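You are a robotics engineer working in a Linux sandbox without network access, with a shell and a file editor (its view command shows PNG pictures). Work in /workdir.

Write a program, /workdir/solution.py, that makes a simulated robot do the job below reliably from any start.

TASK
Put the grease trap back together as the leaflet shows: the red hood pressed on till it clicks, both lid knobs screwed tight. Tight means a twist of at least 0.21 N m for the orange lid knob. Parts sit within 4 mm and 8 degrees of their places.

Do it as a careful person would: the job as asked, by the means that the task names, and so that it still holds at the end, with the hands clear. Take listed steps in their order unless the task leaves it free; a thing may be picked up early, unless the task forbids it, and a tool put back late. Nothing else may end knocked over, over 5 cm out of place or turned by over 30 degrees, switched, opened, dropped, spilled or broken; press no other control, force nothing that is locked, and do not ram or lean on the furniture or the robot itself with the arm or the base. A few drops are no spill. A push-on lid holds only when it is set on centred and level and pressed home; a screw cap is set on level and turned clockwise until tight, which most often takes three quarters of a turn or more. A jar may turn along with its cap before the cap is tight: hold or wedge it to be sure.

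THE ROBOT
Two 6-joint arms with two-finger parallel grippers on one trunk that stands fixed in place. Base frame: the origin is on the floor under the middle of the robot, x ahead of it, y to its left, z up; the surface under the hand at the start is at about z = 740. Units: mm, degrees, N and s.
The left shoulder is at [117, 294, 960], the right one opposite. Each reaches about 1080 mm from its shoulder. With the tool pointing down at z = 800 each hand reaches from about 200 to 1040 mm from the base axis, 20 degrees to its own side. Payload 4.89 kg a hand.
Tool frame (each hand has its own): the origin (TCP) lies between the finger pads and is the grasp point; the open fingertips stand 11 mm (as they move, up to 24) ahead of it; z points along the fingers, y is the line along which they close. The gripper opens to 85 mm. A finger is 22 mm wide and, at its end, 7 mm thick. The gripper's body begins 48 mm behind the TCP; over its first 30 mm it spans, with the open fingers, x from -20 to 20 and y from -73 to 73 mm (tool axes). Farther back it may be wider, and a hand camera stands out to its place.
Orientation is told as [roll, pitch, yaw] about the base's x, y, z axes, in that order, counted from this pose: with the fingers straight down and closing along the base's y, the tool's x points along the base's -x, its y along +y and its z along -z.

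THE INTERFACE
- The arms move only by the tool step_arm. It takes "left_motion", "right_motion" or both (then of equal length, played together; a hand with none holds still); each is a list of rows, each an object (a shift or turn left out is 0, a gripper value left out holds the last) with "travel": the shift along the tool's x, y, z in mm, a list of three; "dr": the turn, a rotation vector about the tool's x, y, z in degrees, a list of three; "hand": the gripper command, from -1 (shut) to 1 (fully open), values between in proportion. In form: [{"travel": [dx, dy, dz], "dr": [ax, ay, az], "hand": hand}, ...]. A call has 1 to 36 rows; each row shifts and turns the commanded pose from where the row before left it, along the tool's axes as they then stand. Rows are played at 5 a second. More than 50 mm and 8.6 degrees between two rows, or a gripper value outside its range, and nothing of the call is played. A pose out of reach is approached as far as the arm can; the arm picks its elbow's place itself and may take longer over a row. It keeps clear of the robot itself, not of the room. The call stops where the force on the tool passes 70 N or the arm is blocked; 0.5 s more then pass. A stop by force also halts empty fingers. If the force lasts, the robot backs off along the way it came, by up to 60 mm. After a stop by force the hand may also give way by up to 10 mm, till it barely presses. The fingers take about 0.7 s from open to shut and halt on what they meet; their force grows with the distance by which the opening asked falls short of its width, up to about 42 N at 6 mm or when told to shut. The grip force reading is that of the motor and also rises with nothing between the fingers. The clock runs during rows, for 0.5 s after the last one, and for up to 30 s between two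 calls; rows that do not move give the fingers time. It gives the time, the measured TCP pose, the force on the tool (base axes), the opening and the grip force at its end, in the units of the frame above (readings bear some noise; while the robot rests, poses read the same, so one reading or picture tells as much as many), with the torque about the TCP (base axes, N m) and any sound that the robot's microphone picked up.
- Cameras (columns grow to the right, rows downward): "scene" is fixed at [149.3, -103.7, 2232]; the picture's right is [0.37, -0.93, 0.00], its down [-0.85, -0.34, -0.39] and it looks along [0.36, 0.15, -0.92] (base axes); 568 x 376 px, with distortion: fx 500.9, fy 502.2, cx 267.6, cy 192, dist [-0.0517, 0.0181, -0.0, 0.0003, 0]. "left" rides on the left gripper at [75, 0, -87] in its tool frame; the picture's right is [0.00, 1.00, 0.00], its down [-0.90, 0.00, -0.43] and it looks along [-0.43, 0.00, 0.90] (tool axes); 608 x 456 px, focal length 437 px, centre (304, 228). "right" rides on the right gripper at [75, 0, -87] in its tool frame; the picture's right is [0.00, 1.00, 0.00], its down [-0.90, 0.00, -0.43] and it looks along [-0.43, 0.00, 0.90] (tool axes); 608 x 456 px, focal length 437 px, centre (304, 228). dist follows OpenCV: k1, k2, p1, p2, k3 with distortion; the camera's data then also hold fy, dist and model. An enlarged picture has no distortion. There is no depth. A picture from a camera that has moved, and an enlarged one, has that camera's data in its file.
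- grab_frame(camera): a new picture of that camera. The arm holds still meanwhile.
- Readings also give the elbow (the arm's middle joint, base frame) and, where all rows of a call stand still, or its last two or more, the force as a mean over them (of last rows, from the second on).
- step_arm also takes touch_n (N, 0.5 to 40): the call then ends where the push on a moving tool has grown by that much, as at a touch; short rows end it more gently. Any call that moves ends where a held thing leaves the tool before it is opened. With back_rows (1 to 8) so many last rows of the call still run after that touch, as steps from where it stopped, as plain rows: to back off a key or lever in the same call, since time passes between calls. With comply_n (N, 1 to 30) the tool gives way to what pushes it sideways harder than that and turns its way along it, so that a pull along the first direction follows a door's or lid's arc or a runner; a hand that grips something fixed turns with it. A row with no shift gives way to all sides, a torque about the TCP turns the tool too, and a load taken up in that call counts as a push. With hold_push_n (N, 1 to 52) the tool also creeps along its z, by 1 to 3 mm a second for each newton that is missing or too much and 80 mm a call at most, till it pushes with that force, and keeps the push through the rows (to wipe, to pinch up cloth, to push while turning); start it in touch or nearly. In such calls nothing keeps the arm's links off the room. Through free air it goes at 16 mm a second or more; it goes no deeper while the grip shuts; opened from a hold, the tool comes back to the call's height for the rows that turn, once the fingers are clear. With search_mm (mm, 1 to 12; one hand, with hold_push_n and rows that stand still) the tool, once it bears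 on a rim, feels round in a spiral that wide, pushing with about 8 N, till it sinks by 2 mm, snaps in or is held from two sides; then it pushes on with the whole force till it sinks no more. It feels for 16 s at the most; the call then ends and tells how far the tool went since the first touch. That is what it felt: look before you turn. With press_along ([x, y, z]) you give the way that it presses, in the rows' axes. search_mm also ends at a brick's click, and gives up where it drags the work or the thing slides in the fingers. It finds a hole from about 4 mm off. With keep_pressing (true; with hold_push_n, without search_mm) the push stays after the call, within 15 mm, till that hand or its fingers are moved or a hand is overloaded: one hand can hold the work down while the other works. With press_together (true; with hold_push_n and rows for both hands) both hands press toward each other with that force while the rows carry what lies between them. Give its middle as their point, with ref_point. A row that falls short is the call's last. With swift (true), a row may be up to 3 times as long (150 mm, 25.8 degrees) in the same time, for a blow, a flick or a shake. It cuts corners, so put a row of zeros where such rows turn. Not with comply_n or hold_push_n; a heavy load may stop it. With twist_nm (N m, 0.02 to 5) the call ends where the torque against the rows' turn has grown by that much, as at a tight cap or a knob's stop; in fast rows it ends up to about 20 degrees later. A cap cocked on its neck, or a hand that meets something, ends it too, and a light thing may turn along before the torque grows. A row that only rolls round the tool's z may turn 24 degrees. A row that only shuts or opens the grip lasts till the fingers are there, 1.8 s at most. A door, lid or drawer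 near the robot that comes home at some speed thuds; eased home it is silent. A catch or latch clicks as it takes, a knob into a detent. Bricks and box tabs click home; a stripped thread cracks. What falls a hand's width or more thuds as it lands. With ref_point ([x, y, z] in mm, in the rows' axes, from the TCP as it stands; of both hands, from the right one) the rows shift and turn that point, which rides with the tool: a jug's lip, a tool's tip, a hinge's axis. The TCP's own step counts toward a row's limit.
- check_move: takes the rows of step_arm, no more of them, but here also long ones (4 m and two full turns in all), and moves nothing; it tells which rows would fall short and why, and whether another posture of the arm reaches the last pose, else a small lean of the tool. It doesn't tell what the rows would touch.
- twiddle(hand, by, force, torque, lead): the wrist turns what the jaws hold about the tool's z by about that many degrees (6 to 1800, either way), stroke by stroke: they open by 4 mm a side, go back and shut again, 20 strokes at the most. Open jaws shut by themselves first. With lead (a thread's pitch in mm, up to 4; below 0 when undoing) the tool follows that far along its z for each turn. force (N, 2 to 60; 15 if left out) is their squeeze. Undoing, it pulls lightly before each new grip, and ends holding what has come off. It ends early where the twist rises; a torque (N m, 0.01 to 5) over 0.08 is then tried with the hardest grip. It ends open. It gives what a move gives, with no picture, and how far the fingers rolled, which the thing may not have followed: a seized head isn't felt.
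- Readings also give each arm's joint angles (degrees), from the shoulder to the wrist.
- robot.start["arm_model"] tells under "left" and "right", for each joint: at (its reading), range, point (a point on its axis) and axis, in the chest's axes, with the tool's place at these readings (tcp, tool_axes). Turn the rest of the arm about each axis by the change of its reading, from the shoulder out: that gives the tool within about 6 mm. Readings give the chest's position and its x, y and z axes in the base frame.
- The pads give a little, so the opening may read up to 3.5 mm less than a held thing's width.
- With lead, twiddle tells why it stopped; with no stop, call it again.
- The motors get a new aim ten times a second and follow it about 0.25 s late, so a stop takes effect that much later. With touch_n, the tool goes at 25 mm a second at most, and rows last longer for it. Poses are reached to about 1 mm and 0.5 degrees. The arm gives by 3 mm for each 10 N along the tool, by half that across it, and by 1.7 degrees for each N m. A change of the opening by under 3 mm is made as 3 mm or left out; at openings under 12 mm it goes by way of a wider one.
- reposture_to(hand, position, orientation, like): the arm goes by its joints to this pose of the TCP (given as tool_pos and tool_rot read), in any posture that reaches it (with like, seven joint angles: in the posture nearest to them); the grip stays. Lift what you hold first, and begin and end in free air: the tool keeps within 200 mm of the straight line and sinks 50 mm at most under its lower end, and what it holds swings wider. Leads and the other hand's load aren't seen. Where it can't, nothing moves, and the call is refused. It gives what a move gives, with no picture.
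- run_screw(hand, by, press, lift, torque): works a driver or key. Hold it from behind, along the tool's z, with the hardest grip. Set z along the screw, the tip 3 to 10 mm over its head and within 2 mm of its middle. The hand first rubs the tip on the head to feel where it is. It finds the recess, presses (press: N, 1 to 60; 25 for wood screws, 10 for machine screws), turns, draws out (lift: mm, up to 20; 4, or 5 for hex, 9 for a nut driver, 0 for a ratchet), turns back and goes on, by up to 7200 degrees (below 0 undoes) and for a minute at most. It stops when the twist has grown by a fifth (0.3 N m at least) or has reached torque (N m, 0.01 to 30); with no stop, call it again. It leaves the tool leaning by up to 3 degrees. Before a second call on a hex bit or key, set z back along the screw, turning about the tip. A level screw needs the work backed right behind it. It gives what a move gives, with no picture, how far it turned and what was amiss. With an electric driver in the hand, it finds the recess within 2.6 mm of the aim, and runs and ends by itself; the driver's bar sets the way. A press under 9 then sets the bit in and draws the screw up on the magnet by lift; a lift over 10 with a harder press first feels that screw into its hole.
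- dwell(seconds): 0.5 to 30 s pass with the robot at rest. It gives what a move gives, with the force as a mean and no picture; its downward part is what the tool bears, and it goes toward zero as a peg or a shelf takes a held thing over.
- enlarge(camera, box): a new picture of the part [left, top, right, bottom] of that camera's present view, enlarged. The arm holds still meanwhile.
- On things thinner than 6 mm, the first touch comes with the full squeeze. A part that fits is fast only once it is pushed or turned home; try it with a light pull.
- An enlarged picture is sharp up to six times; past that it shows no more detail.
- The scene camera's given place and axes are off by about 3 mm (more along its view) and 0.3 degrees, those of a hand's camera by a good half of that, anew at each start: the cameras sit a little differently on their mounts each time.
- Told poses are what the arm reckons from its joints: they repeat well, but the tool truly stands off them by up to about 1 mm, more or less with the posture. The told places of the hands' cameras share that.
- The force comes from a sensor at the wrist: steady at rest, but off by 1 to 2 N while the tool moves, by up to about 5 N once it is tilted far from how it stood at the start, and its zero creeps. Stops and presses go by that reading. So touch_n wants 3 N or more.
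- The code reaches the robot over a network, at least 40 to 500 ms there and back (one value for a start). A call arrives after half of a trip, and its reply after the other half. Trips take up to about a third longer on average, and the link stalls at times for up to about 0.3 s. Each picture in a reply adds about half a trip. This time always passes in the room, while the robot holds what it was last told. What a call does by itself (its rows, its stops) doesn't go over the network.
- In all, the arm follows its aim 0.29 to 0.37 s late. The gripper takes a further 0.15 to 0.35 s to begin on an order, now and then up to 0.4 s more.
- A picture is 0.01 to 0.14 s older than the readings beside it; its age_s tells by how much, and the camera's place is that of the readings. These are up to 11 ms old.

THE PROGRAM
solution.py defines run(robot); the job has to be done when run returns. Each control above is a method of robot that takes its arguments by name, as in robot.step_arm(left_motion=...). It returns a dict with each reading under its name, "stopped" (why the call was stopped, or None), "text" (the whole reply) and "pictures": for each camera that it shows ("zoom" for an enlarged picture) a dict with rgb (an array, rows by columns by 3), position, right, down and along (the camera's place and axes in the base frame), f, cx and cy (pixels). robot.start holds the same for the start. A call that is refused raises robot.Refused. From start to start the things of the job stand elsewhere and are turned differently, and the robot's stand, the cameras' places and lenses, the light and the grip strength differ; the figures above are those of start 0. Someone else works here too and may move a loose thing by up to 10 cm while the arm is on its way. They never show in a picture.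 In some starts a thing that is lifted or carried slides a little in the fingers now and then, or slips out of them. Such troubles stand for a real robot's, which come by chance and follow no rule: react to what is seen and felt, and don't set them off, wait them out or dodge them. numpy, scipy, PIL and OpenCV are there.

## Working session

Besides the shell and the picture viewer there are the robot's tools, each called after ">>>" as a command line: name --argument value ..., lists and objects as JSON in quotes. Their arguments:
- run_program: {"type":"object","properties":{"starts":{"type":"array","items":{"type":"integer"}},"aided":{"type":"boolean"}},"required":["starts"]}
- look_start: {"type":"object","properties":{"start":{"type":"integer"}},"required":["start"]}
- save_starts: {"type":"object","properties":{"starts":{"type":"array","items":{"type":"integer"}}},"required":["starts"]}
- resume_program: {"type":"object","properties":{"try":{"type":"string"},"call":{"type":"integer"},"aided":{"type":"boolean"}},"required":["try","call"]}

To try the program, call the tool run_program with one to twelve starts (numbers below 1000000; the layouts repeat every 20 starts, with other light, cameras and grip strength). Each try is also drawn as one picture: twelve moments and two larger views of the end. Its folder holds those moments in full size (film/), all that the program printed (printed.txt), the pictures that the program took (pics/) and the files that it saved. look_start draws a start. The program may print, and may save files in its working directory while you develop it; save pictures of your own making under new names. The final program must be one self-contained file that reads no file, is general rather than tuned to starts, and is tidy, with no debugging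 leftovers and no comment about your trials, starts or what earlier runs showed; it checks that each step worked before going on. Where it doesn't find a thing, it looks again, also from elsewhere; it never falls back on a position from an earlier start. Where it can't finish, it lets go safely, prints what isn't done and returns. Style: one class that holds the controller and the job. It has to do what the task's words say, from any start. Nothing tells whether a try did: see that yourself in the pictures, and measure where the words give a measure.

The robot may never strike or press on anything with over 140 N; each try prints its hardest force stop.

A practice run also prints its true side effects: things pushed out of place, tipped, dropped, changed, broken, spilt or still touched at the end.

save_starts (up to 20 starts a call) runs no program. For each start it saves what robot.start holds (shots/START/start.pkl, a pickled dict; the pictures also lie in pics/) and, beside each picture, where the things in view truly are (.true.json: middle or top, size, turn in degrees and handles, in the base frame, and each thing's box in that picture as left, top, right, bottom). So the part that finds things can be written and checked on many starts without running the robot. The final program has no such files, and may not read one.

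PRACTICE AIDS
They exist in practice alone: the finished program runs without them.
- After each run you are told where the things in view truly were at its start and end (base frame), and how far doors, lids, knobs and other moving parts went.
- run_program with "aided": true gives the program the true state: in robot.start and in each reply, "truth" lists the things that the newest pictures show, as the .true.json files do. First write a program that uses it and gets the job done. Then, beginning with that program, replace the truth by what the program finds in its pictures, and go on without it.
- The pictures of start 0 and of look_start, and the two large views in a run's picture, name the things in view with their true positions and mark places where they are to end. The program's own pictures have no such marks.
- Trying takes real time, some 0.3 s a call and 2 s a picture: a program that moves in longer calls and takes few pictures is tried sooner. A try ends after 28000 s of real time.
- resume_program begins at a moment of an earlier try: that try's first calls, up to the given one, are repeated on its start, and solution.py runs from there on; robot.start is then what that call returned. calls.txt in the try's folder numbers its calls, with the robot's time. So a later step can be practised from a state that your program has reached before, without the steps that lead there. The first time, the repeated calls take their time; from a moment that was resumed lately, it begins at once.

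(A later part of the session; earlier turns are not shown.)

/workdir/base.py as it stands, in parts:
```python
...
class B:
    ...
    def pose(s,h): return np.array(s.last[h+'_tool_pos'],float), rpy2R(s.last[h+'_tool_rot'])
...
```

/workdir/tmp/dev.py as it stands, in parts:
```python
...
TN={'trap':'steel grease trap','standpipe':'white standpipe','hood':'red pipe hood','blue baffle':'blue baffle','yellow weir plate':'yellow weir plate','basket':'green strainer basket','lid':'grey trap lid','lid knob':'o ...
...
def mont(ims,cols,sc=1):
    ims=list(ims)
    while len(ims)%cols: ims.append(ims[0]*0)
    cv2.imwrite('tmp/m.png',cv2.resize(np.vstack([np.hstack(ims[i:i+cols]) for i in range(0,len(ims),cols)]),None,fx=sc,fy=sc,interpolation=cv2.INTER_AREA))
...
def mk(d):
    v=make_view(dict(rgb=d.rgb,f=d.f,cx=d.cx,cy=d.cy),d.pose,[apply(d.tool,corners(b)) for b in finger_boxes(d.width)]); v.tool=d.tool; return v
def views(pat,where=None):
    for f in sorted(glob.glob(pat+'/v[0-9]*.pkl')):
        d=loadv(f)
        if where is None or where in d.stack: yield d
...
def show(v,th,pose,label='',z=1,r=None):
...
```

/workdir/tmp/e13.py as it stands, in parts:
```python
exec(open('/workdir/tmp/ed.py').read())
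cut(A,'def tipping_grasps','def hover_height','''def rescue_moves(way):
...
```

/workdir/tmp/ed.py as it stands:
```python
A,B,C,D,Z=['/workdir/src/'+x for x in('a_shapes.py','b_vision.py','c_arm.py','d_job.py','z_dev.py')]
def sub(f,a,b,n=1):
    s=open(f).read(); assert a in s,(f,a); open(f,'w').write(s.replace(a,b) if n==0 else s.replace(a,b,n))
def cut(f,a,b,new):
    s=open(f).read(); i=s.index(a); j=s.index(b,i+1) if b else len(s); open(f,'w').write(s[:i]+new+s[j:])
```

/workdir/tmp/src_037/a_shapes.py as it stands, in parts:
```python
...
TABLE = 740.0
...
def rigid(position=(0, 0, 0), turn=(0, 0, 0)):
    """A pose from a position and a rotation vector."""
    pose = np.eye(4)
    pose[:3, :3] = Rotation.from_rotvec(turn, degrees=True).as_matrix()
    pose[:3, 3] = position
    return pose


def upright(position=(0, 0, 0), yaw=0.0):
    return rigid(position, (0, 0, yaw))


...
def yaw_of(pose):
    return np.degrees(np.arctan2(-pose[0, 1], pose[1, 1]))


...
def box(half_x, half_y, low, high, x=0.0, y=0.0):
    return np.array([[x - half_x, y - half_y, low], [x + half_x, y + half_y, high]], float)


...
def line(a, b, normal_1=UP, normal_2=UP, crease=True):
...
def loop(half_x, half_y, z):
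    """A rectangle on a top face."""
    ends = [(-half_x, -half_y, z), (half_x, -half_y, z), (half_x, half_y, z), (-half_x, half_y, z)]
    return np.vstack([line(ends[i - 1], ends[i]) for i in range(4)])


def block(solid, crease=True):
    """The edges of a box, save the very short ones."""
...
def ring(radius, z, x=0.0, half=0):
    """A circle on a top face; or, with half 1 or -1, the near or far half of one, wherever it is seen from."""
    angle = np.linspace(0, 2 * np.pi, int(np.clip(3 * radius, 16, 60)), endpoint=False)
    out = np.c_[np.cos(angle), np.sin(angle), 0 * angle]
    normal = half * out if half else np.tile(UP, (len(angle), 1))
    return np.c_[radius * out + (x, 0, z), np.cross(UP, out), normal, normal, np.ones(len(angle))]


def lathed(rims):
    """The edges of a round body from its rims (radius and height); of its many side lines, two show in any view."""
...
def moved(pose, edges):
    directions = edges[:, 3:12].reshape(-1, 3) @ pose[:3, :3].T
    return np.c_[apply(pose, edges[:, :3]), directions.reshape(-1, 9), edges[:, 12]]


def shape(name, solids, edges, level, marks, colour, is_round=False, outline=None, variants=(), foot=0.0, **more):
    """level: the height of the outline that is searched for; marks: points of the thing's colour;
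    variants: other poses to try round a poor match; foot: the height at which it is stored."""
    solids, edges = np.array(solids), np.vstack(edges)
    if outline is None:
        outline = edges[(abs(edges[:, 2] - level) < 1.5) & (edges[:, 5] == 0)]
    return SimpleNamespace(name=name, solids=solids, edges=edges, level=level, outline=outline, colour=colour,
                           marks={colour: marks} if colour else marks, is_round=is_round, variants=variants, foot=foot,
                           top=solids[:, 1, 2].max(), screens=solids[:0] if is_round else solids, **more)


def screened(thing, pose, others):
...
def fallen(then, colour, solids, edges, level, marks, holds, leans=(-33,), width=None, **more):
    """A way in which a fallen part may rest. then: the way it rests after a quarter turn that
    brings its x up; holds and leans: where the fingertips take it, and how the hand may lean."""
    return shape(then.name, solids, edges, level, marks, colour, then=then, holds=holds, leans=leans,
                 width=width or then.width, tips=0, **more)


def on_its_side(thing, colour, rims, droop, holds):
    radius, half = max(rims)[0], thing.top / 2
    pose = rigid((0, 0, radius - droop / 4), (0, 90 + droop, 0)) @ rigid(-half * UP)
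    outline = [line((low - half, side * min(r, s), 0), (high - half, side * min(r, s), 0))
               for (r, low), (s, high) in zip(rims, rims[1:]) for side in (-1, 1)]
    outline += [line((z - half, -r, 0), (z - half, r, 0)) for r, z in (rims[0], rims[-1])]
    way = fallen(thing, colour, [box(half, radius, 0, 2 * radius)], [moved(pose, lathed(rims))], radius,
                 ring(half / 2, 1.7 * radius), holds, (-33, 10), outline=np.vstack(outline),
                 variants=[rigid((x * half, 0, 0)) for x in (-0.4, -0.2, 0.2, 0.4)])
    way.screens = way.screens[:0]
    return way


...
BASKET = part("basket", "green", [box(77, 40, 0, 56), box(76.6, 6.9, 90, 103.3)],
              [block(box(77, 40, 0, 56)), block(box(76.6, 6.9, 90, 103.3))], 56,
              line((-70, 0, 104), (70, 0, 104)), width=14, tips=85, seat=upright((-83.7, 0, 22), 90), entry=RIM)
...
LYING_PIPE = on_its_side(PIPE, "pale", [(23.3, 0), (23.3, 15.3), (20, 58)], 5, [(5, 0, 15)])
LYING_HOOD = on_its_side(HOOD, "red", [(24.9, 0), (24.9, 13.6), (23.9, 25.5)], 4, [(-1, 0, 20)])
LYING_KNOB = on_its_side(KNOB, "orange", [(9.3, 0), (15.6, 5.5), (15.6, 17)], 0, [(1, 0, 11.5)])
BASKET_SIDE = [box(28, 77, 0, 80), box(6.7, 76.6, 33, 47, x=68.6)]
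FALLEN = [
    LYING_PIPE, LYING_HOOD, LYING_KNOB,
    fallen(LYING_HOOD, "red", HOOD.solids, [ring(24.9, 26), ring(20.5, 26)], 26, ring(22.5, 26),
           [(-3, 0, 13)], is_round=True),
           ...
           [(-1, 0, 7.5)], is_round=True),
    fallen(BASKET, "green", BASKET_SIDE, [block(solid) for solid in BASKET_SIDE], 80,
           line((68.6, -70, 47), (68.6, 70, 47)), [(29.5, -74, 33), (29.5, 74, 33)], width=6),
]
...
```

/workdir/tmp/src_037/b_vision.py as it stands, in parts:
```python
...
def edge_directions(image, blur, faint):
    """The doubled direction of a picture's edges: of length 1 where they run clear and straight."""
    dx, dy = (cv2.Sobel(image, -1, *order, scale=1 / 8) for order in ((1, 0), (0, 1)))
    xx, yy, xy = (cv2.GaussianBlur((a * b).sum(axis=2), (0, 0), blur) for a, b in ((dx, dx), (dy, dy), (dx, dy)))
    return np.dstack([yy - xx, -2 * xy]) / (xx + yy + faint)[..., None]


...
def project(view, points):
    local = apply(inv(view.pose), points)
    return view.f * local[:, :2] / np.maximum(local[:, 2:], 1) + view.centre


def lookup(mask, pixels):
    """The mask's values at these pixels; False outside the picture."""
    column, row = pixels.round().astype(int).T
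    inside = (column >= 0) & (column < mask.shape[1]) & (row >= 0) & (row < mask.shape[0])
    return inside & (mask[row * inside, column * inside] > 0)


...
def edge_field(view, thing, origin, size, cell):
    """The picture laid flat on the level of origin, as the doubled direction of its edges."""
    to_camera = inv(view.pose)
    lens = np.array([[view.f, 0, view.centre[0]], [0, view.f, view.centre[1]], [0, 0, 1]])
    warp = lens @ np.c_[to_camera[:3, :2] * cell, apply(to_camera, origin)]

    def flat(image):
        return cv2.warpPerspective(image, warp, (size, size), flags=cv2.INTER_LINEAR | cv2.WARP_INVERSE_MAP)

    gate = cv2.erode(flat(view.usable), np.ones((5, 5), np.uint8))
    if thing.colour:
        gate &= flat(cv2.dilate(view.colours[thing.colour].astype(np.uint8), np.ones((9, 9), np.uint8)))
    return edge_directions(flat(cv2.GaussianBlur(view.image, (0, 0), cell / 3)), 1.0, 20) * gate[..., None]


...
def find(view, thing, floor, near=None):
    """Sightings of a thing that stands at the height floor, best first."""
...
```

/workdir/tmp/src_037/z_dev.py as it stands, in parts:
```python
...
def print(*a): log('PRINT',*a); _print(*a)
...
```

```bash
cd /workdir; cat > tmp/e40.py <<'E'
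exec(open('tmp/ed.py').read())
sub(A,'''def shape(name, solids, edges, level, marks, colour, is_round=False, outline=None, variants=(), foot=0.0, **more):
    """level: the height of the outline that is searched for; marks: points of the thing's colour;
    variants: other poses to try round a poor match; foot: the height at which it is stored."""
''','''def shape(name, solids, edges, level, marks, colour, is_round=False, is_square=True, outline=None, variants=(),
          foot=0.0, **more):
    """level: the height of the outline that is searched for; marks: points of the thing's colour;
    is_square: whether its solids are true enough to tell which edges they hide; variants: other
    poses to try round a poor match; foot: the height at which it is stored."""
''')
sub(A,'''    return SimpleNamespace(name=name, solids=solids, edges=edges, level=level, outline=outline, colour=colour,
                           marks={colour: marks} if colour else marks, is_round=is_round, variants=variants, foot=foot,
                           top=solids[:, 1, 2].max(), screens=solids[:0] if is_round else solids, **more)
''','''    return SimpleNamespace(name=name, solids=solids, edges=edges, level=level, outline=outline, colour=colour,
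                           marks={colour: marks} if colour else marks, is_round=is_round, variants=variants,
                           screens=solids if is_square and not is_round else solids[:0],
                           top=solids[:, 1, 2].max(), foot=foot, **more)
''')
sub(A,'''    way = fallen(thing, colour, [box(half, radius, 0, 2 * radius)], [moved(pose, lathed(rims))], radius,
                 ring(half / 2, 1.7 * radius), holds, (-33, 10), outline=np.vstack(outline),
                 variants=[rigid((x * half, 0, 0)) for x in (-0.4, -0.2, 0.2, 0.4)])
    way.screens = way.screens[:0]
    return way
''','''    return fallen(thing, colour, [box(half, radius, 0, 2 * radius)], [moved(pose, lathed(rims))], radius,
                  ring(half / 2, 1.7 * radius), holds, (-33, 10), outline=np.vstack(outline), is_square=False,
                  variants=[rigid((x * half, 0, 0)) for x in (-0.4, -0.2, 0.2, 0.4)])
''')
sub(A,'''FALLEN = [
    LYING_PIPE, LYING_HOOD, LYING_KNOB,
''','''BASKET_ROOF = moved(rigid(turn=(0, 35, 0)), block(box(28, 77, 0, 80, x=-28)))
PROPPED_BASKET = shape(BASKET.name, [box(52, 77, 0, 98, x=6)], [BASKET_ROOF], 82, BASKET_ROOF[BASKET_ROOF[:, 2] > 65],
                       "green", is_square=False, outline=moved(rigid((23, 0, 0)), loop(23, 77, 82)),
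                       variants=[rigid((x, y, 0)) for x in (-16, -8, 0, 8, 16) for y in (-7, 0, 7)])
FALLEN = [
    LYING_PIPE, LYING_HOOD, LYING_KNOB, PROPPED_BASKET,
''')
E
python3 tmp/e40.py; cat > tmp/q30.py <<'E'
exec(open('tmp/dev.py').read())
def tr(d,n):
    T=d.truth or []; T=T.get('things',T) if isinstance(T,dict) else T
    return [t for t in T if t['name']==TN[n]]
ways=[BASKET]+[w for w in FALLEN if w.name=='basket']
ims=[]
for run in sys.argv[1:]:
    seen=[]
    for d in views('runs/'+run):
        if d.hold: continue
        for t in tr(d,'basket'):
            if t['tilt']>20:
                v=mk(d); u=project(v,[t['centre']])
                if not lookup(v.usable,u)[0] or any(norm(d.pose-p)<10 for p in seen): continue
                seen.append(d.pose); t0=time.time()
                near=upright(np.array(t['centre'])+(50,30,0)) if 'inspect' in d.stack else None
                res=[(find(v,w,TABLE,near) or [None])[0] for w in ways]
                print(d.file[5:],d.stack[-1],t['centre'][:2],t['yaw'],t['tilt'],[(round(float(s.score),2),*s.pose[:2,3].round().tolist(),round(yaw_of(s.pose))) if s else None for s in res],round(time.time()-t0,1))
                if res[1]: ims.append(show(v,ways[1],res[1].pose,'%.2f'%res[1].score,z=1.2,r=140))
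if ims: mont(ims[:16],4)
E
python3 tmp/q30.py 038_start27 038_start39
```

```text
038_start27/v047.pkl sits [936.0, 545.0] 168.0 125 [(0.39, 914.0, 500.0, 22), (0.24, 888.0, 503.0, -51), (0.23, 851.0, 514.0, -50)] 0.8
038_start27/v049.pkl inspect [936.0, 545.0] 168.0 125 [(0.2, 925.0, 508.0, 162), (0.18, 924.0, 513.0, 78), (0.17, 867.0, 516.0, 78)] 0.6
038_start27/v050.pkl inspect [936.0, 545.0] 168.0 125 [(0.2, 948.0, 582.0, 174), (0.23, 937.0, 515.0, -98), (0.18, 931.0, 532.0, 78)] 0.7
038_start27/v051.pkl inspect [936.0, 545.0] 168.0 125 [(0.37, 929.0, 546.0, 78), (0.2, 938.0, 576.0, -102), (0.23, 930.0, 566.0, -99)] 0.6
038_start27/v055.pkl search [936.0, 545.0] 168.0 125 [(0.49, 933.0, 568.0, 170), (0.31, 925.0, 575.0, -96), (0.28, 919.0, 593.0, -99)] 0.8
038_start27/v056.pkl inspect [936.0, 545.0] 168.0 125 [(0.22, 907.0, 547.0, 78), (0.17, 865.0, 501.0, 80), (0.33, 894.0, 554.0, -12)] 0.6
038_start27/v057.pkl inspect [936.0, 545.0] 168.0 125 [(0.2, 914.0, 553.0, 78), (0.91, 909.0, 512.0, -12), (0.2, 940.0, 499.0, 80)] 1.0
038_start27/v058.pkl inspect [936.0, 545.0] 168.0 125 [(0.3, 908.0, 550.0, 78), (0.14, 950.0, 575.0, -101), (0.45, 890.0, 533.0, -12)] 0.5
038_start27/v059.pkl search [936.0, 545.0] 168.0 125 [(0.22, 882.0, 508.0, 177), (0.22, 907.0, 487.0, 98), None] 0.5
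038_start27/v073.pkl search [936.0, 545.0] 168.0 125 [(0.25, 905.0, 590.0, 2), (0.16, 916.0, 582.0, 93), (0.38, 898.0, 501.0, 79)] 0.7
038_start27/v074.pkl search [936.0, 545.0] 168.0 125 [(0.43, 910.0, 556.0, 15), (0.32, 905.0, 544.0, -69), (0.32, 894.0, 551.0, -72)] 1.6
038_start27/v106.pkl inspect [936.0, 545.0] 168.0 125 [(0.18, 893.0, 561.0, 78), (0.13, 948.0, 570.0, 83), (0.33, 896.0, 556.0, -12)] 0.6
038_start27/v107.pkl inspect [936.0, 545.0] 168.0 125 [(0.35, 913.0, 548.0, 79), (0.97, 916.0, 548.0, -12), (0.52, 946.0, 542.0, 168)] 1.0
038_start27/v108.pkl inspect [936.0, 545.0] 168.0 125 [(0.27, 908.0, 551.0, 78), (0.13, 871.0, 534.0, 77), (0.41, 894.0, 551.0, -12)] 0.6
038_start39/v057.pkl inspect [789.0, 636.0] -69.0 125 [(0.22, 793.0, 627.0, 21), (0.62, 796.0, 618.0, 112), (0.31, 802.0, 596.0, 111)] 0.6
038_start39/v058.pkl inspect [789.0, 636.0] -69.0 125 [(0.18, 771.0, 580.0, 111), (0.31, 804.0, 601.0, 111), (0.2, 773.0, 679.0, -69)] 0.6
038_start39/v063.pkl search [789.0, 636.0] -69.0 125 [(0.31, 804.0, 627.0, 20), (0.85, 797.0, 618.0, 112), (0.09, 727.0, 694.0, -68)] 1.1
038_start39/v064.pkl search [789.0, 636.0] -69.0 125 [(0.16, 770.0, 617.0, 23), (0.14, 770.0, 595.0, 111), (0.1, 733.0, 548.0, 20)] 0.5
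038_start39/v075.pkl search [789.0, 636.0] -69.0 125 [(0.36, 814.0, 631.0, 21), (0.32, 759.0, 604.0, 110), (0.23, 739.0, 585.0, 111)] 0.8
038_start39/v077.pkl search [789.0, 636.0] -69.0 125 [(0.17, 743.0, 643.0, 21), (0.61, 778.0, 621.0, -69), (0.13, 737.0, 681.0, -68)] 1.5
038_start39/v078.pkl search [789.0, 636.0] -69.0 125 [(0.23, 780.0, 611.0, 21), (0.76, 796.0, 618.0, 112), (0.11, 814.0, 652.0, -68)] 1.2
```

View /workdir/tmp/m.png

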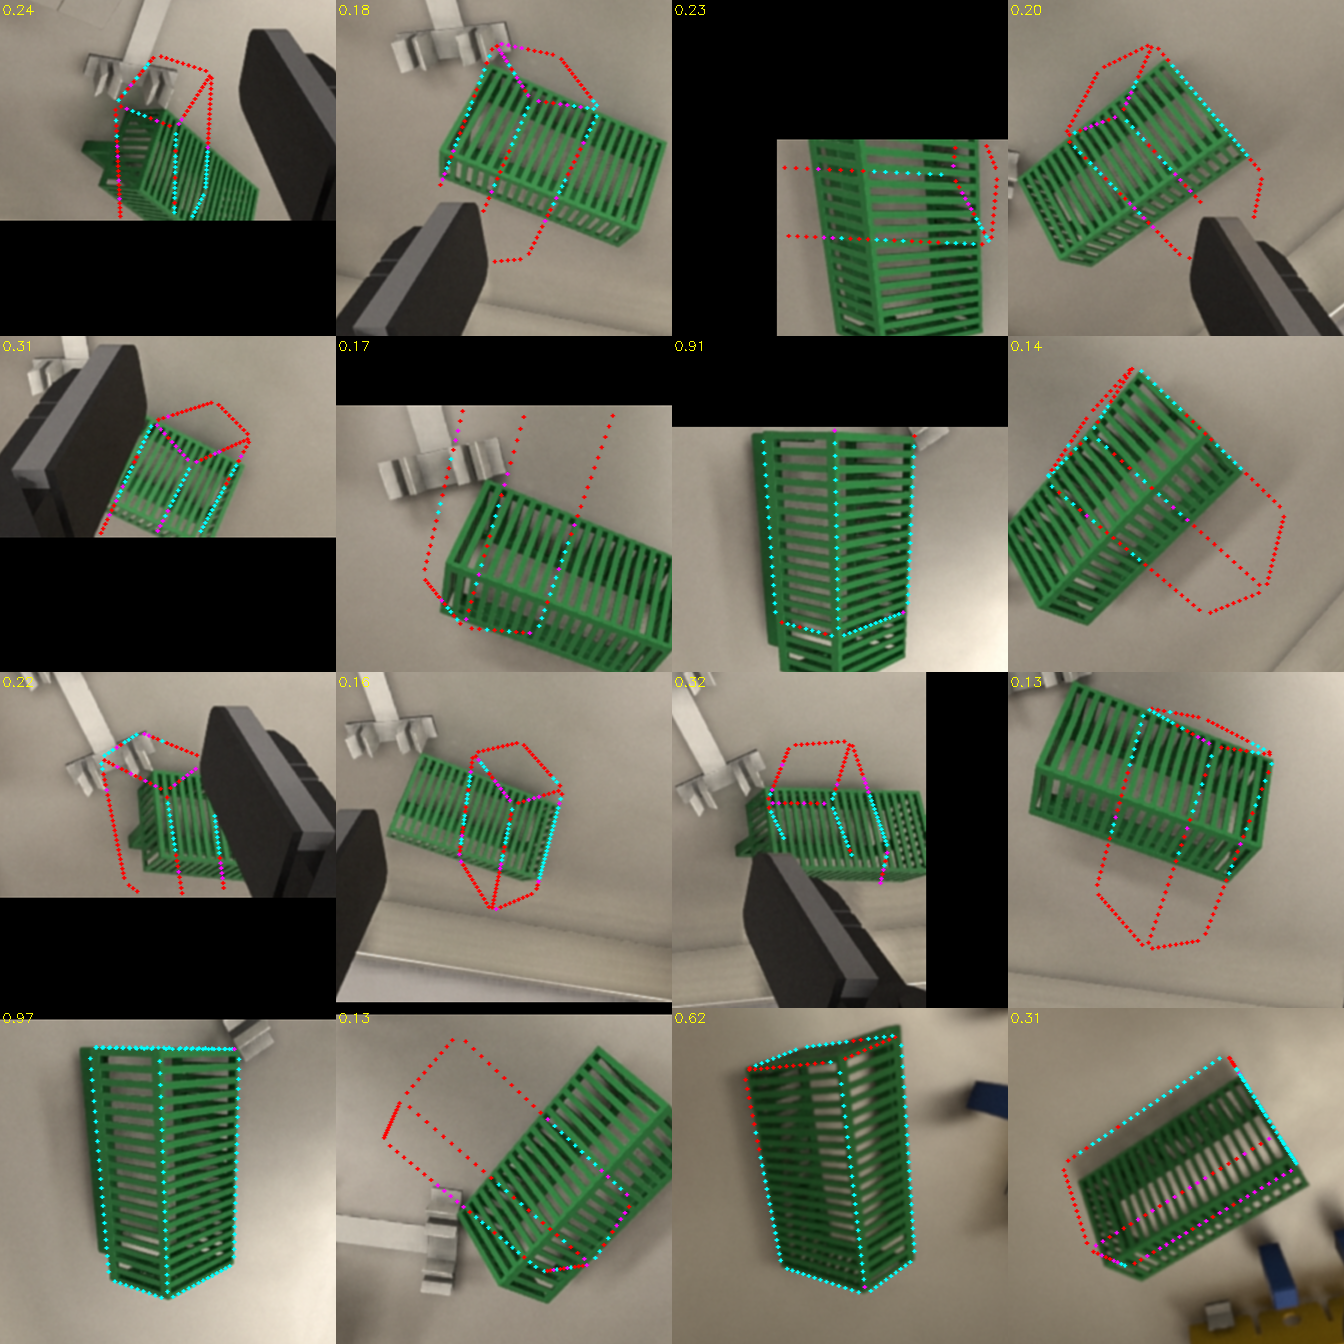

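```bash
cd /workdir; cat > tmp/e41.py <<'E'
exec(open('tmp/ed.py').read())
sub(B,'''    gate = cv2.erode(flat(view.usable), np.ones((5, 5), np.uint8))
    if thing.colour:
        gate &= flat(cv2.dilate(view.colours[thing.colour].astype(np.uint8), np.ones((9, 9), np.uint8)))
    return edge_directions(flat(cv2.GaussianBlur(view.image, (0, 0), cell / 3)), 1.0, 20) * gate[..., None]
''','''    image, gate = view.image, cv2.erode(flat(view.usable), np.ones((5, 5), np.uint8))
    if thing.colour:
        paint = cv2.dilate(view.colours[thing.colour].astype(np.uint8), np.ones((9, 9), np.uint8))
        gate &= flat(paint)
    if thing is PROPPED_BASKET:  # Its slats would mislead, so only its silhouette counts.
        image = np.dstack([255.0 * cv2.erode(paint, np.ones((9, 9), np.uint8))] * 3).astype(np.float32)
    return edge_directions(flat(cv2.GaussianBlur(image, (0, 0), cell / 3)), 1.0, 20) * gate[..., None]
''')
sub(A,'''[BASKET_ROOF], 82, BASKET_ROOF[BASKET_ROOF[:, 2] > 65],
                       "green", is_square=False, outline=moved(rigid((23, 0, 0)), loop(23, 77, 82)),''','''[BASKET_ROOF], 55, BASKET_ROOF[BASKET_ROOF[:, 2] > 65],
                       "green", is_square=False, outline=loop(46, 80, 55),''')
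E
python3 tmp/e41.py;python3 tmp/q30.py 038_start27 038_start39
```

```text
038_start27/v047.pkl sits [936.0, 545.0] 168.0 125 [(0.39, 914.0, 500.0, 22), (0.71, 916.0, 548.0, -12), (0.23, 851.0, 514.0, -50)] 1.1
038_start27/v049.pkl inspect [936.0, 545.0] 168.0 125 [(0.2, 925.0, 508.0, 162), (0.82, 917.0, 549.0, -12), (0.17, 867.0, 516.0, 78)] 0.8
038_start27/v050.pkl inspect [936.0, 545.0] 168.0 125 [(0.2, 948.0, 582.0, 174), (0.96, 916.0, 549.0, -12), (0.18, 931.0, 532.0, 78)] 0.9
038_start27/v051.pkl inspect [936.0, 545.0] 168.0 125 [(0.37, 929.0, 546.0, 78), (0.95, 917.0, 549.0, -12), (0.23, 930.0, 566.0, -99)] 1.2
038_start27/v055.pkl search [936.0, 545.0] 168.0 125 [(0.49, 933.0, 568.0, 170), (0.66, 916.0, 544.0, -12), (0.28, 919.0, 593.0, -99)] 1.0
038_start27/v056.pkl inspect [936.0, 545.0] 168.0 125 [(0.22, 907.0, 547.0, 78), (0.92, 916.0, 549.0, -12), (0.33, 894.0, 554.0, -12)] 0.9
038_start27/v057.pkl inspect [936.0, 545.0] 168.0 125 [(0.2, 914.0, 553.0, 78), (0.89, 909.0, 512.0, -12), (0.2, 940.0, 499.0, 80)] 1.3
038_start27/v058.pkl inspect [936.0, 545.0] 168.0 125 [(0.3, 908.0, 550.0, 78), (0.98, 916.0, 548.0, -12), (0.45, 890.0, 533.0, -12)] 1.0
038_start27/v059.pkl search [936.0, 545.0] 168.0 125 [(0.22, 882.0, 508.0, 177), (0.31, 903.0, 552.0, 161), None] 0.5
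038_start27/v073.pkl search [936.0, 545.0] 168.0 125 [(0.25, 905.0, 590.0, 2), (0.49, 916.0, 548.0, -11), (0.38, 898.0, 501.0, 79)] 0.8
038_start27/v074.pkl search [936.0, 545.0] 168.0 125 [(0.43, 910.0, 556.0, 15), (0.49, 893.0, 550.0, 169), (0.32, 894.0, 551.0, -72)] 1.2
038_start27/v106.pkl inspect [936.0, 545.0] 168.0 125 [(0.18, 893.0, 561.0, 78), (0.95, 917.0, 549.0, -12), (0.33, 896.0, 556.0, -12)] 1.0
038_start27/v107.pkl inspect [936.0, 545.0] 168.0 125 [(0.35, 913.0, 548.0, 79), (0.77, 911.0, 524.0, -12), (0.52, 946.0, 542.0, 168)] 1.1
038_start27/v108.pkl inspect [936.0, 545.0] 168.0 125 [(0.27, 908.0, 551.0, 78), (0.98, 917.0, 548.0, -12), (0.41, 894.0, 551.0, -12)] 1.1
038_start39/v057.pkl inspect [789.0, 636.0] -69.0 125 [(0.22, 793.0, 627.0, 21), (0.92, 797.0, 619.0, 111), (0.31, 802.0, 596.0, 111)] 0.8
038_start39/v058.pkl inspect [789.0, 636.0] -69.0 125 [(0.18, 771.0, 580.0, 111), (0.93, 797.0, 618.0, 111), (0.2, 773.0, 679.0, -69)] 1.0
038_start39/v063.pkl search [789.0, 636.0] -69.0 125 [(0.31, 804.0, 627.0, 20), (0.36, 777.0, 620.0, -69), (0.09, 727.0, 694.0, -68)] 0.8
038_start39/v064.pkl search [789.0, 636.0] -69.0 125 [(0.16, 770.0, 617.0, 23), (0.46, 791.0, 615.0, 112), (0.1, 733.0, 548.0, 20)] 0.8
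038_start39/v075.pkl search [789.0, 636.0] -69.0 125 [(0.36, 814.0, 631.0, 21), (0.87, 799.0, 619.0, 112), (0.23, 739.0, 585.0, 111)] 1.2
038_start39/v077.pkl search [789.0, 636.0] -69.0 125 [(0.17, 743.0, 643.0, 21), (0.88, 797.0, 617.0, 111), (0.13, 737.0, 681.0, -68)] 1.5
038_start39/v078.pkl search [789.0, 636.0] -69.0 125 [(0.23, 780.0, 611.0, 21), (0.88, 796.0, 618.0, 111), (0.11, 814.0, 652.0, -68)] 1.1
```

View /workdir/tmp/m.png

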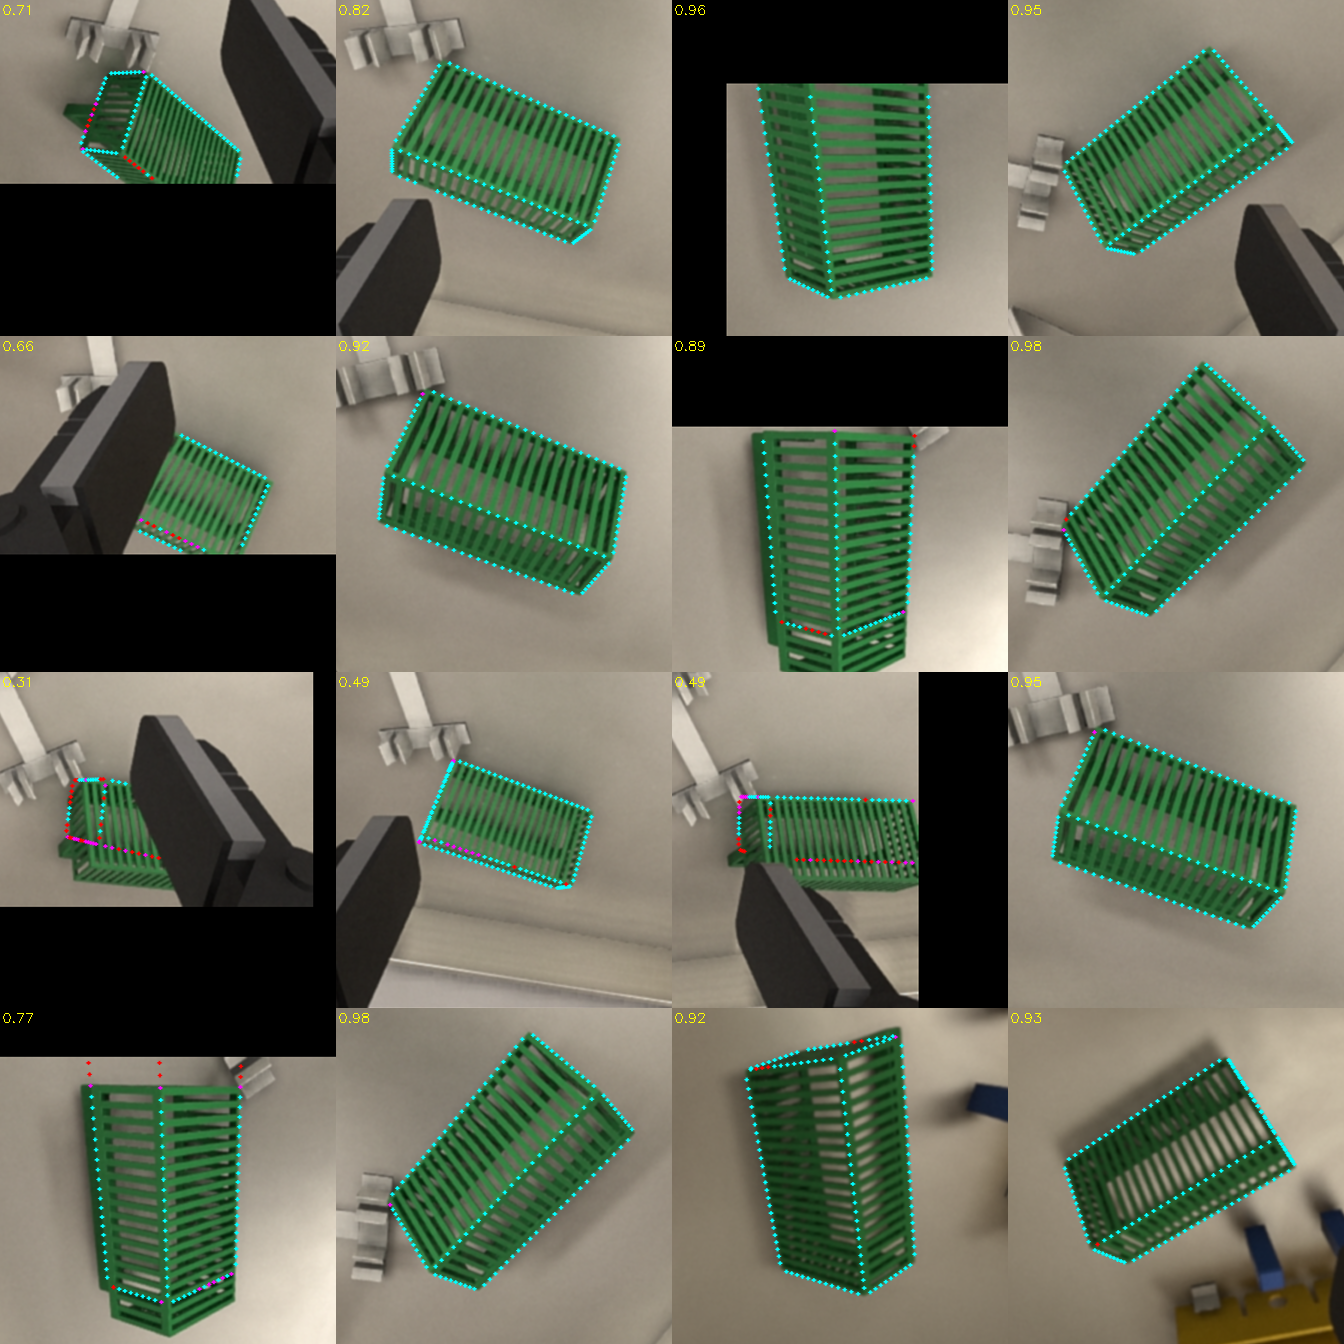

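```bash
cd /workdir; python3 tmp/q30.py 024_start11 024_start17 029_start11 035_start17 038_start46 | cut -c1-190; grep -l "basket has to be" runs/*/log.txt
```

```text
024_start11/v029.pkl drop [854.0, 349.0] -102.0 90 [(0.34, 846.0, 391.0, 9), (0.53, 856.0, 341.0, -81), (0.7, 858.0, 327.0, 100)] 1.4
024_start17/v026.pkl drop [649.0, 552.0] -57.0 90 [(0.42, 625.0, 587.0, 33), (0.53, 647.0, 559.0, -57), (0.84, 663.0, 533.0, 123)] 1.5
029_start11/v002.pkl inspect [854.0, 349.0] -102.0 90 [(0.45, 885.0, 355.0, 9), (0.74, 870.0, 354.0, -81), (0.89, 859.0, 327.0, 99)] 1.0
029_start11/v008.pkl search [854.0, 349.0] -102.0 90 [(0.3, 838.0, 396.0, 10), (0.45, 890.0, 344.0, -81), (0.75, 859.0, 326.0, 99)] 1.3
029_start11/v009.pkl inspect [854.0, 349.0] -102.0 90 [(0.31, 858.0, 315.0, 9), (0.48, 855.0, 342.0, -81), (0.81, 858.0, 327.0, 99)] 1.2
035_start17/v001.pkl inspect [649.0, 552.0] -57.0 90 [(0.23, 653.0, 542.0, 32), (0.55, 629.0, 531.0, -57), (0.63, 645.0, 520.0, 123)] 1.2
035_start17/v002.pkl inspect [649.0, 552.0] -57.0 90 [(0.33, 651.0, 544.0, 34), (0.38, 653.0, 547.0, 123), (0.72, 662.0, 533.0, 123)] 1.3
runs/035_start17/log.txt
```

```bash
cd /workdir; cp src/a_shapes.py /tmp/a.bak; cp src/b_vision.py /tmp/b.bak; cat > tmp/e42.py <<'E'
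exec(open('tmp/ed.py').read())
sub(B,'if thing is PROPPED_BASKET:','if thing.colour == "green" and thing is not BASKET:')
sub(A,'''[block(solid) for solid in BASKET_SIDE], 80,
           line((68.6, -70, 47), (68.6, 70, 47)), [(29.5, -74, 33), (29.5, 74, 33)], width=6),''','''[block(solid) for solid in BASKET_SIDE], 55,
           line((68.6, -70, 47), (68.6, 70, 47)), [(29.5, -74, 33), (29.5, 74, 33)], width=6,
           outline=moved(rigid((22, 0, 0)), loop(53, 80, 55)), variants=PROPPED_BASKET.variants),''')
E
python3 tmp/e42.py; python3 tmp/q30.py 024_start11 024_start17 029_start11 035_start17 038_start27 038_start39 | cut -c1-190
```

```text
024_start11/v029.pkl drop [854.0, 349.0] -102.0 90 [(0.34, 846.0, 391.0, 9), (0.53, 856.0, 341.0, -81), (0.66, 859.0, 327.0, 100)] 1.9
024_start17/v026.pkl drop [649.0, 552.0] -57.0 90 [(0.42, 625.0, 587.0, 33), (0.53, 647.0, 559.0, -57), (0.82, 663.0, 533.0, 123)] 2.0
029_start11/v002.pkl inspect [854.0, 349.0] -102.0 90 [(0.45, 885.0, 355.0, 9), (0.74, 870.0, 354.0, -81), (0.84, 859.0, 327.0, 99)] 1.4
029_start11/v008.pkl search [854.0, 349.0] -102.0 90 [(0.3, 838.0, 396.0, 10), (0.45, 890.0, 344.0, -81), (0.77, 859.0, 326.0, 99)] 1.4
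029_start11/v009.pkl inspect [854.0, 349.0] -102.0 90 [(0.31, 858.0, 315.0, 9), (0.48, 855.0, 342.0, -81), (0.82, 859.0, 327.0, 99)] 1.6
035_start17/v001.pkl inspect [649.0, 552.0] -57.0 90 [(0.23, 653.0, 542.0, 32), (0.55, 629.0, 531.0, -57), (0.66, 664.0, 532.0, 123)] 1.4
035_start17/v002.pkl inspect [649.0, 552.0] -57.0 90 [(0.33, 651.0, 544.0, 34), (0.38, 653.0, 547.0, 123), (0.73, 662.0, 533.0, 123)] 1.6
038_start27/v047.pkl sits [936.0, 545.0] 168.0 125 [(0.39, 914.0, 500.0, 22), (0.71, 916.0, 548.0, -12), (0.29, 934.0, 522.0, 168)] 1.2
038_start27/v049.pkl inspect [936.0, 545.0] 168.0 125 [(0.2, 925.0, 508.0, 162), (0.82, 917.0, 549.0, -12), (0.29, 938.0, 547.0, 168)] 0.9
038_start27/v050.pkl inspect [936.0, 545.0] 168.0 125 [(0.2, 948.0, 582.0, 174), (0.96, 916.0, 549.0, -12), (0.28, 946.0, 517.0, 168)] 1.0
038_start27/v051.pkl inspect [936.0, 545.0] 168.0 125 [(0.37, 929.0, 546.0, 78), (0.95, 917.0, 549.0, -12), (0.3, 945.0, 543.0, 169)] 1.4
038_start27/v055.pkl search [936.0, 545.0] 168.0 125 [(0.49, 933.0, 568.0, 170), (0.66, 916.0, 544.0, -12), (0.46, 959.0, 543.0, 91)] 1.2
038_start27/v056.pkl inspect [936.0, 545.0] 168.0 125 [(0.22, 907.0, 547.0, 78), (0.92, 916.0, 549.0, -12), (0.18, 873.0, 525.0, 82)] 1.0
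038_start27/v057.pkl inspect [936.0, 545.0] 168.0 125 [(0.2, 914.0, 553.0, 78), (0.89, 909.0, 512.0, -12), (0.39, 945.0, 540.0, 168)] 1.4
038_start27/v058.pkl inspect [936.0, 545.0] 168.0 125 [(0.3, 908.0, 550.0, 78), (0.98, 916.0, 548.0, -12), (0.17, 965.0, 547.0, 177)] 1.1
038_start27/v059.pkl search [936.0, 545.0] 168.0 125 [(0.22, 882.0, 508.0, 177), (0.31, 903.0, 552.0, 161), (0.34, 887.0, 551.0, -1)] 0.6
038_start27/v073.pkl search [936.0, 545.0] 168.0 125 [(0.25, 905.0, 590.0, 2), (0.49, 916.0, 548.0, -11), (0.47, 933.0, 544.0, 169)] 1.3
038_start27/v074.pkl search [936.0, 545.0] 168.0 125 [(0.43, 910.0, 556.0, 15), (0.49, 893.0, 550.0, 169), (0.34, 939.0, 564.0, 171)] 1.3
038_start27/v106.pkl inspect [936.0, 545.0] 168.0 125 [(0.18, 893.0, 561.0, 78), (0.95, 917.0, 549.0, -12), (0.18, 872.0, 517.0, 81)] 1.1
038_start27/v107.pkl inspect [936.0, 545.0] 168.0 125 [(0.35, 913.0, 548.0, 79), (0.77, 911.0, 524.0, -12), (0.54, 946.0, 542.0, 168)] 1.3
038_start27/v108.pkl inspect [936.0, 545.0] 168.0 125 [(0.27, 908.0, 551.0, 78), (0.98, 917.0, 548.0, -12), (0.23, 887.0, 551.0, 73)] 1.2
038_start39/v057.pkl inspect [789.0, 636.0] -69.0 125 [(0.22, 793.0, 627.0, 21), (0.92, 797.0, 619.0, 111), (0.25, 811.0, 588.0, 112)] 1.1
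038_start39/v058.pkl inspect [789.0, 636.0] -69.0 125 [(0.18, 771.0, 580.0, 111), (0.93, 797.0, 618.0, 111), (0.37, 809.0, 589.0, 112)] 1.2
038_start39/v063.pkl search [789.0, 636.0] -69.0 125 [(0.31, 804.0, 627.0, 20), (0.36, 777.0, 620.0, -69), (0.31, 790.0, 606.0, 112)] 1.3
038_start39/v064.pkl search [789.0, 636.0] -69.0 125 [(0.16, 770.0, 617.0, 23), (0.46, 791.0, 615.0, 112), (0.14, 752.0, 560.0, 23)] 0.8
038_start39/v075.pkl search [789.0, 636.0] -69.0 125 [(0.36, 814.0, 631.0, 21), (0.87, 799.0, 619.0, 112), (0.35, 806.0, 607.0, 109)] 1.6
038_start39/v077.pkl search [789.0, 636.0] -69.0 125 [(0.17, 743.0, 643.0, 21), (0.88, 797.0, 617.0, 111), (0.26, 814.0, 1245.0, 146)] 1.6
038_start39/v078.pkl search [789.0, 636.0] -69.0 125 [(0.23, 780.0, 611.0, 21), (0.88, 796.0, 618.0, 111), (0.28, 790.0, 599.0, 111)] 1.3
```

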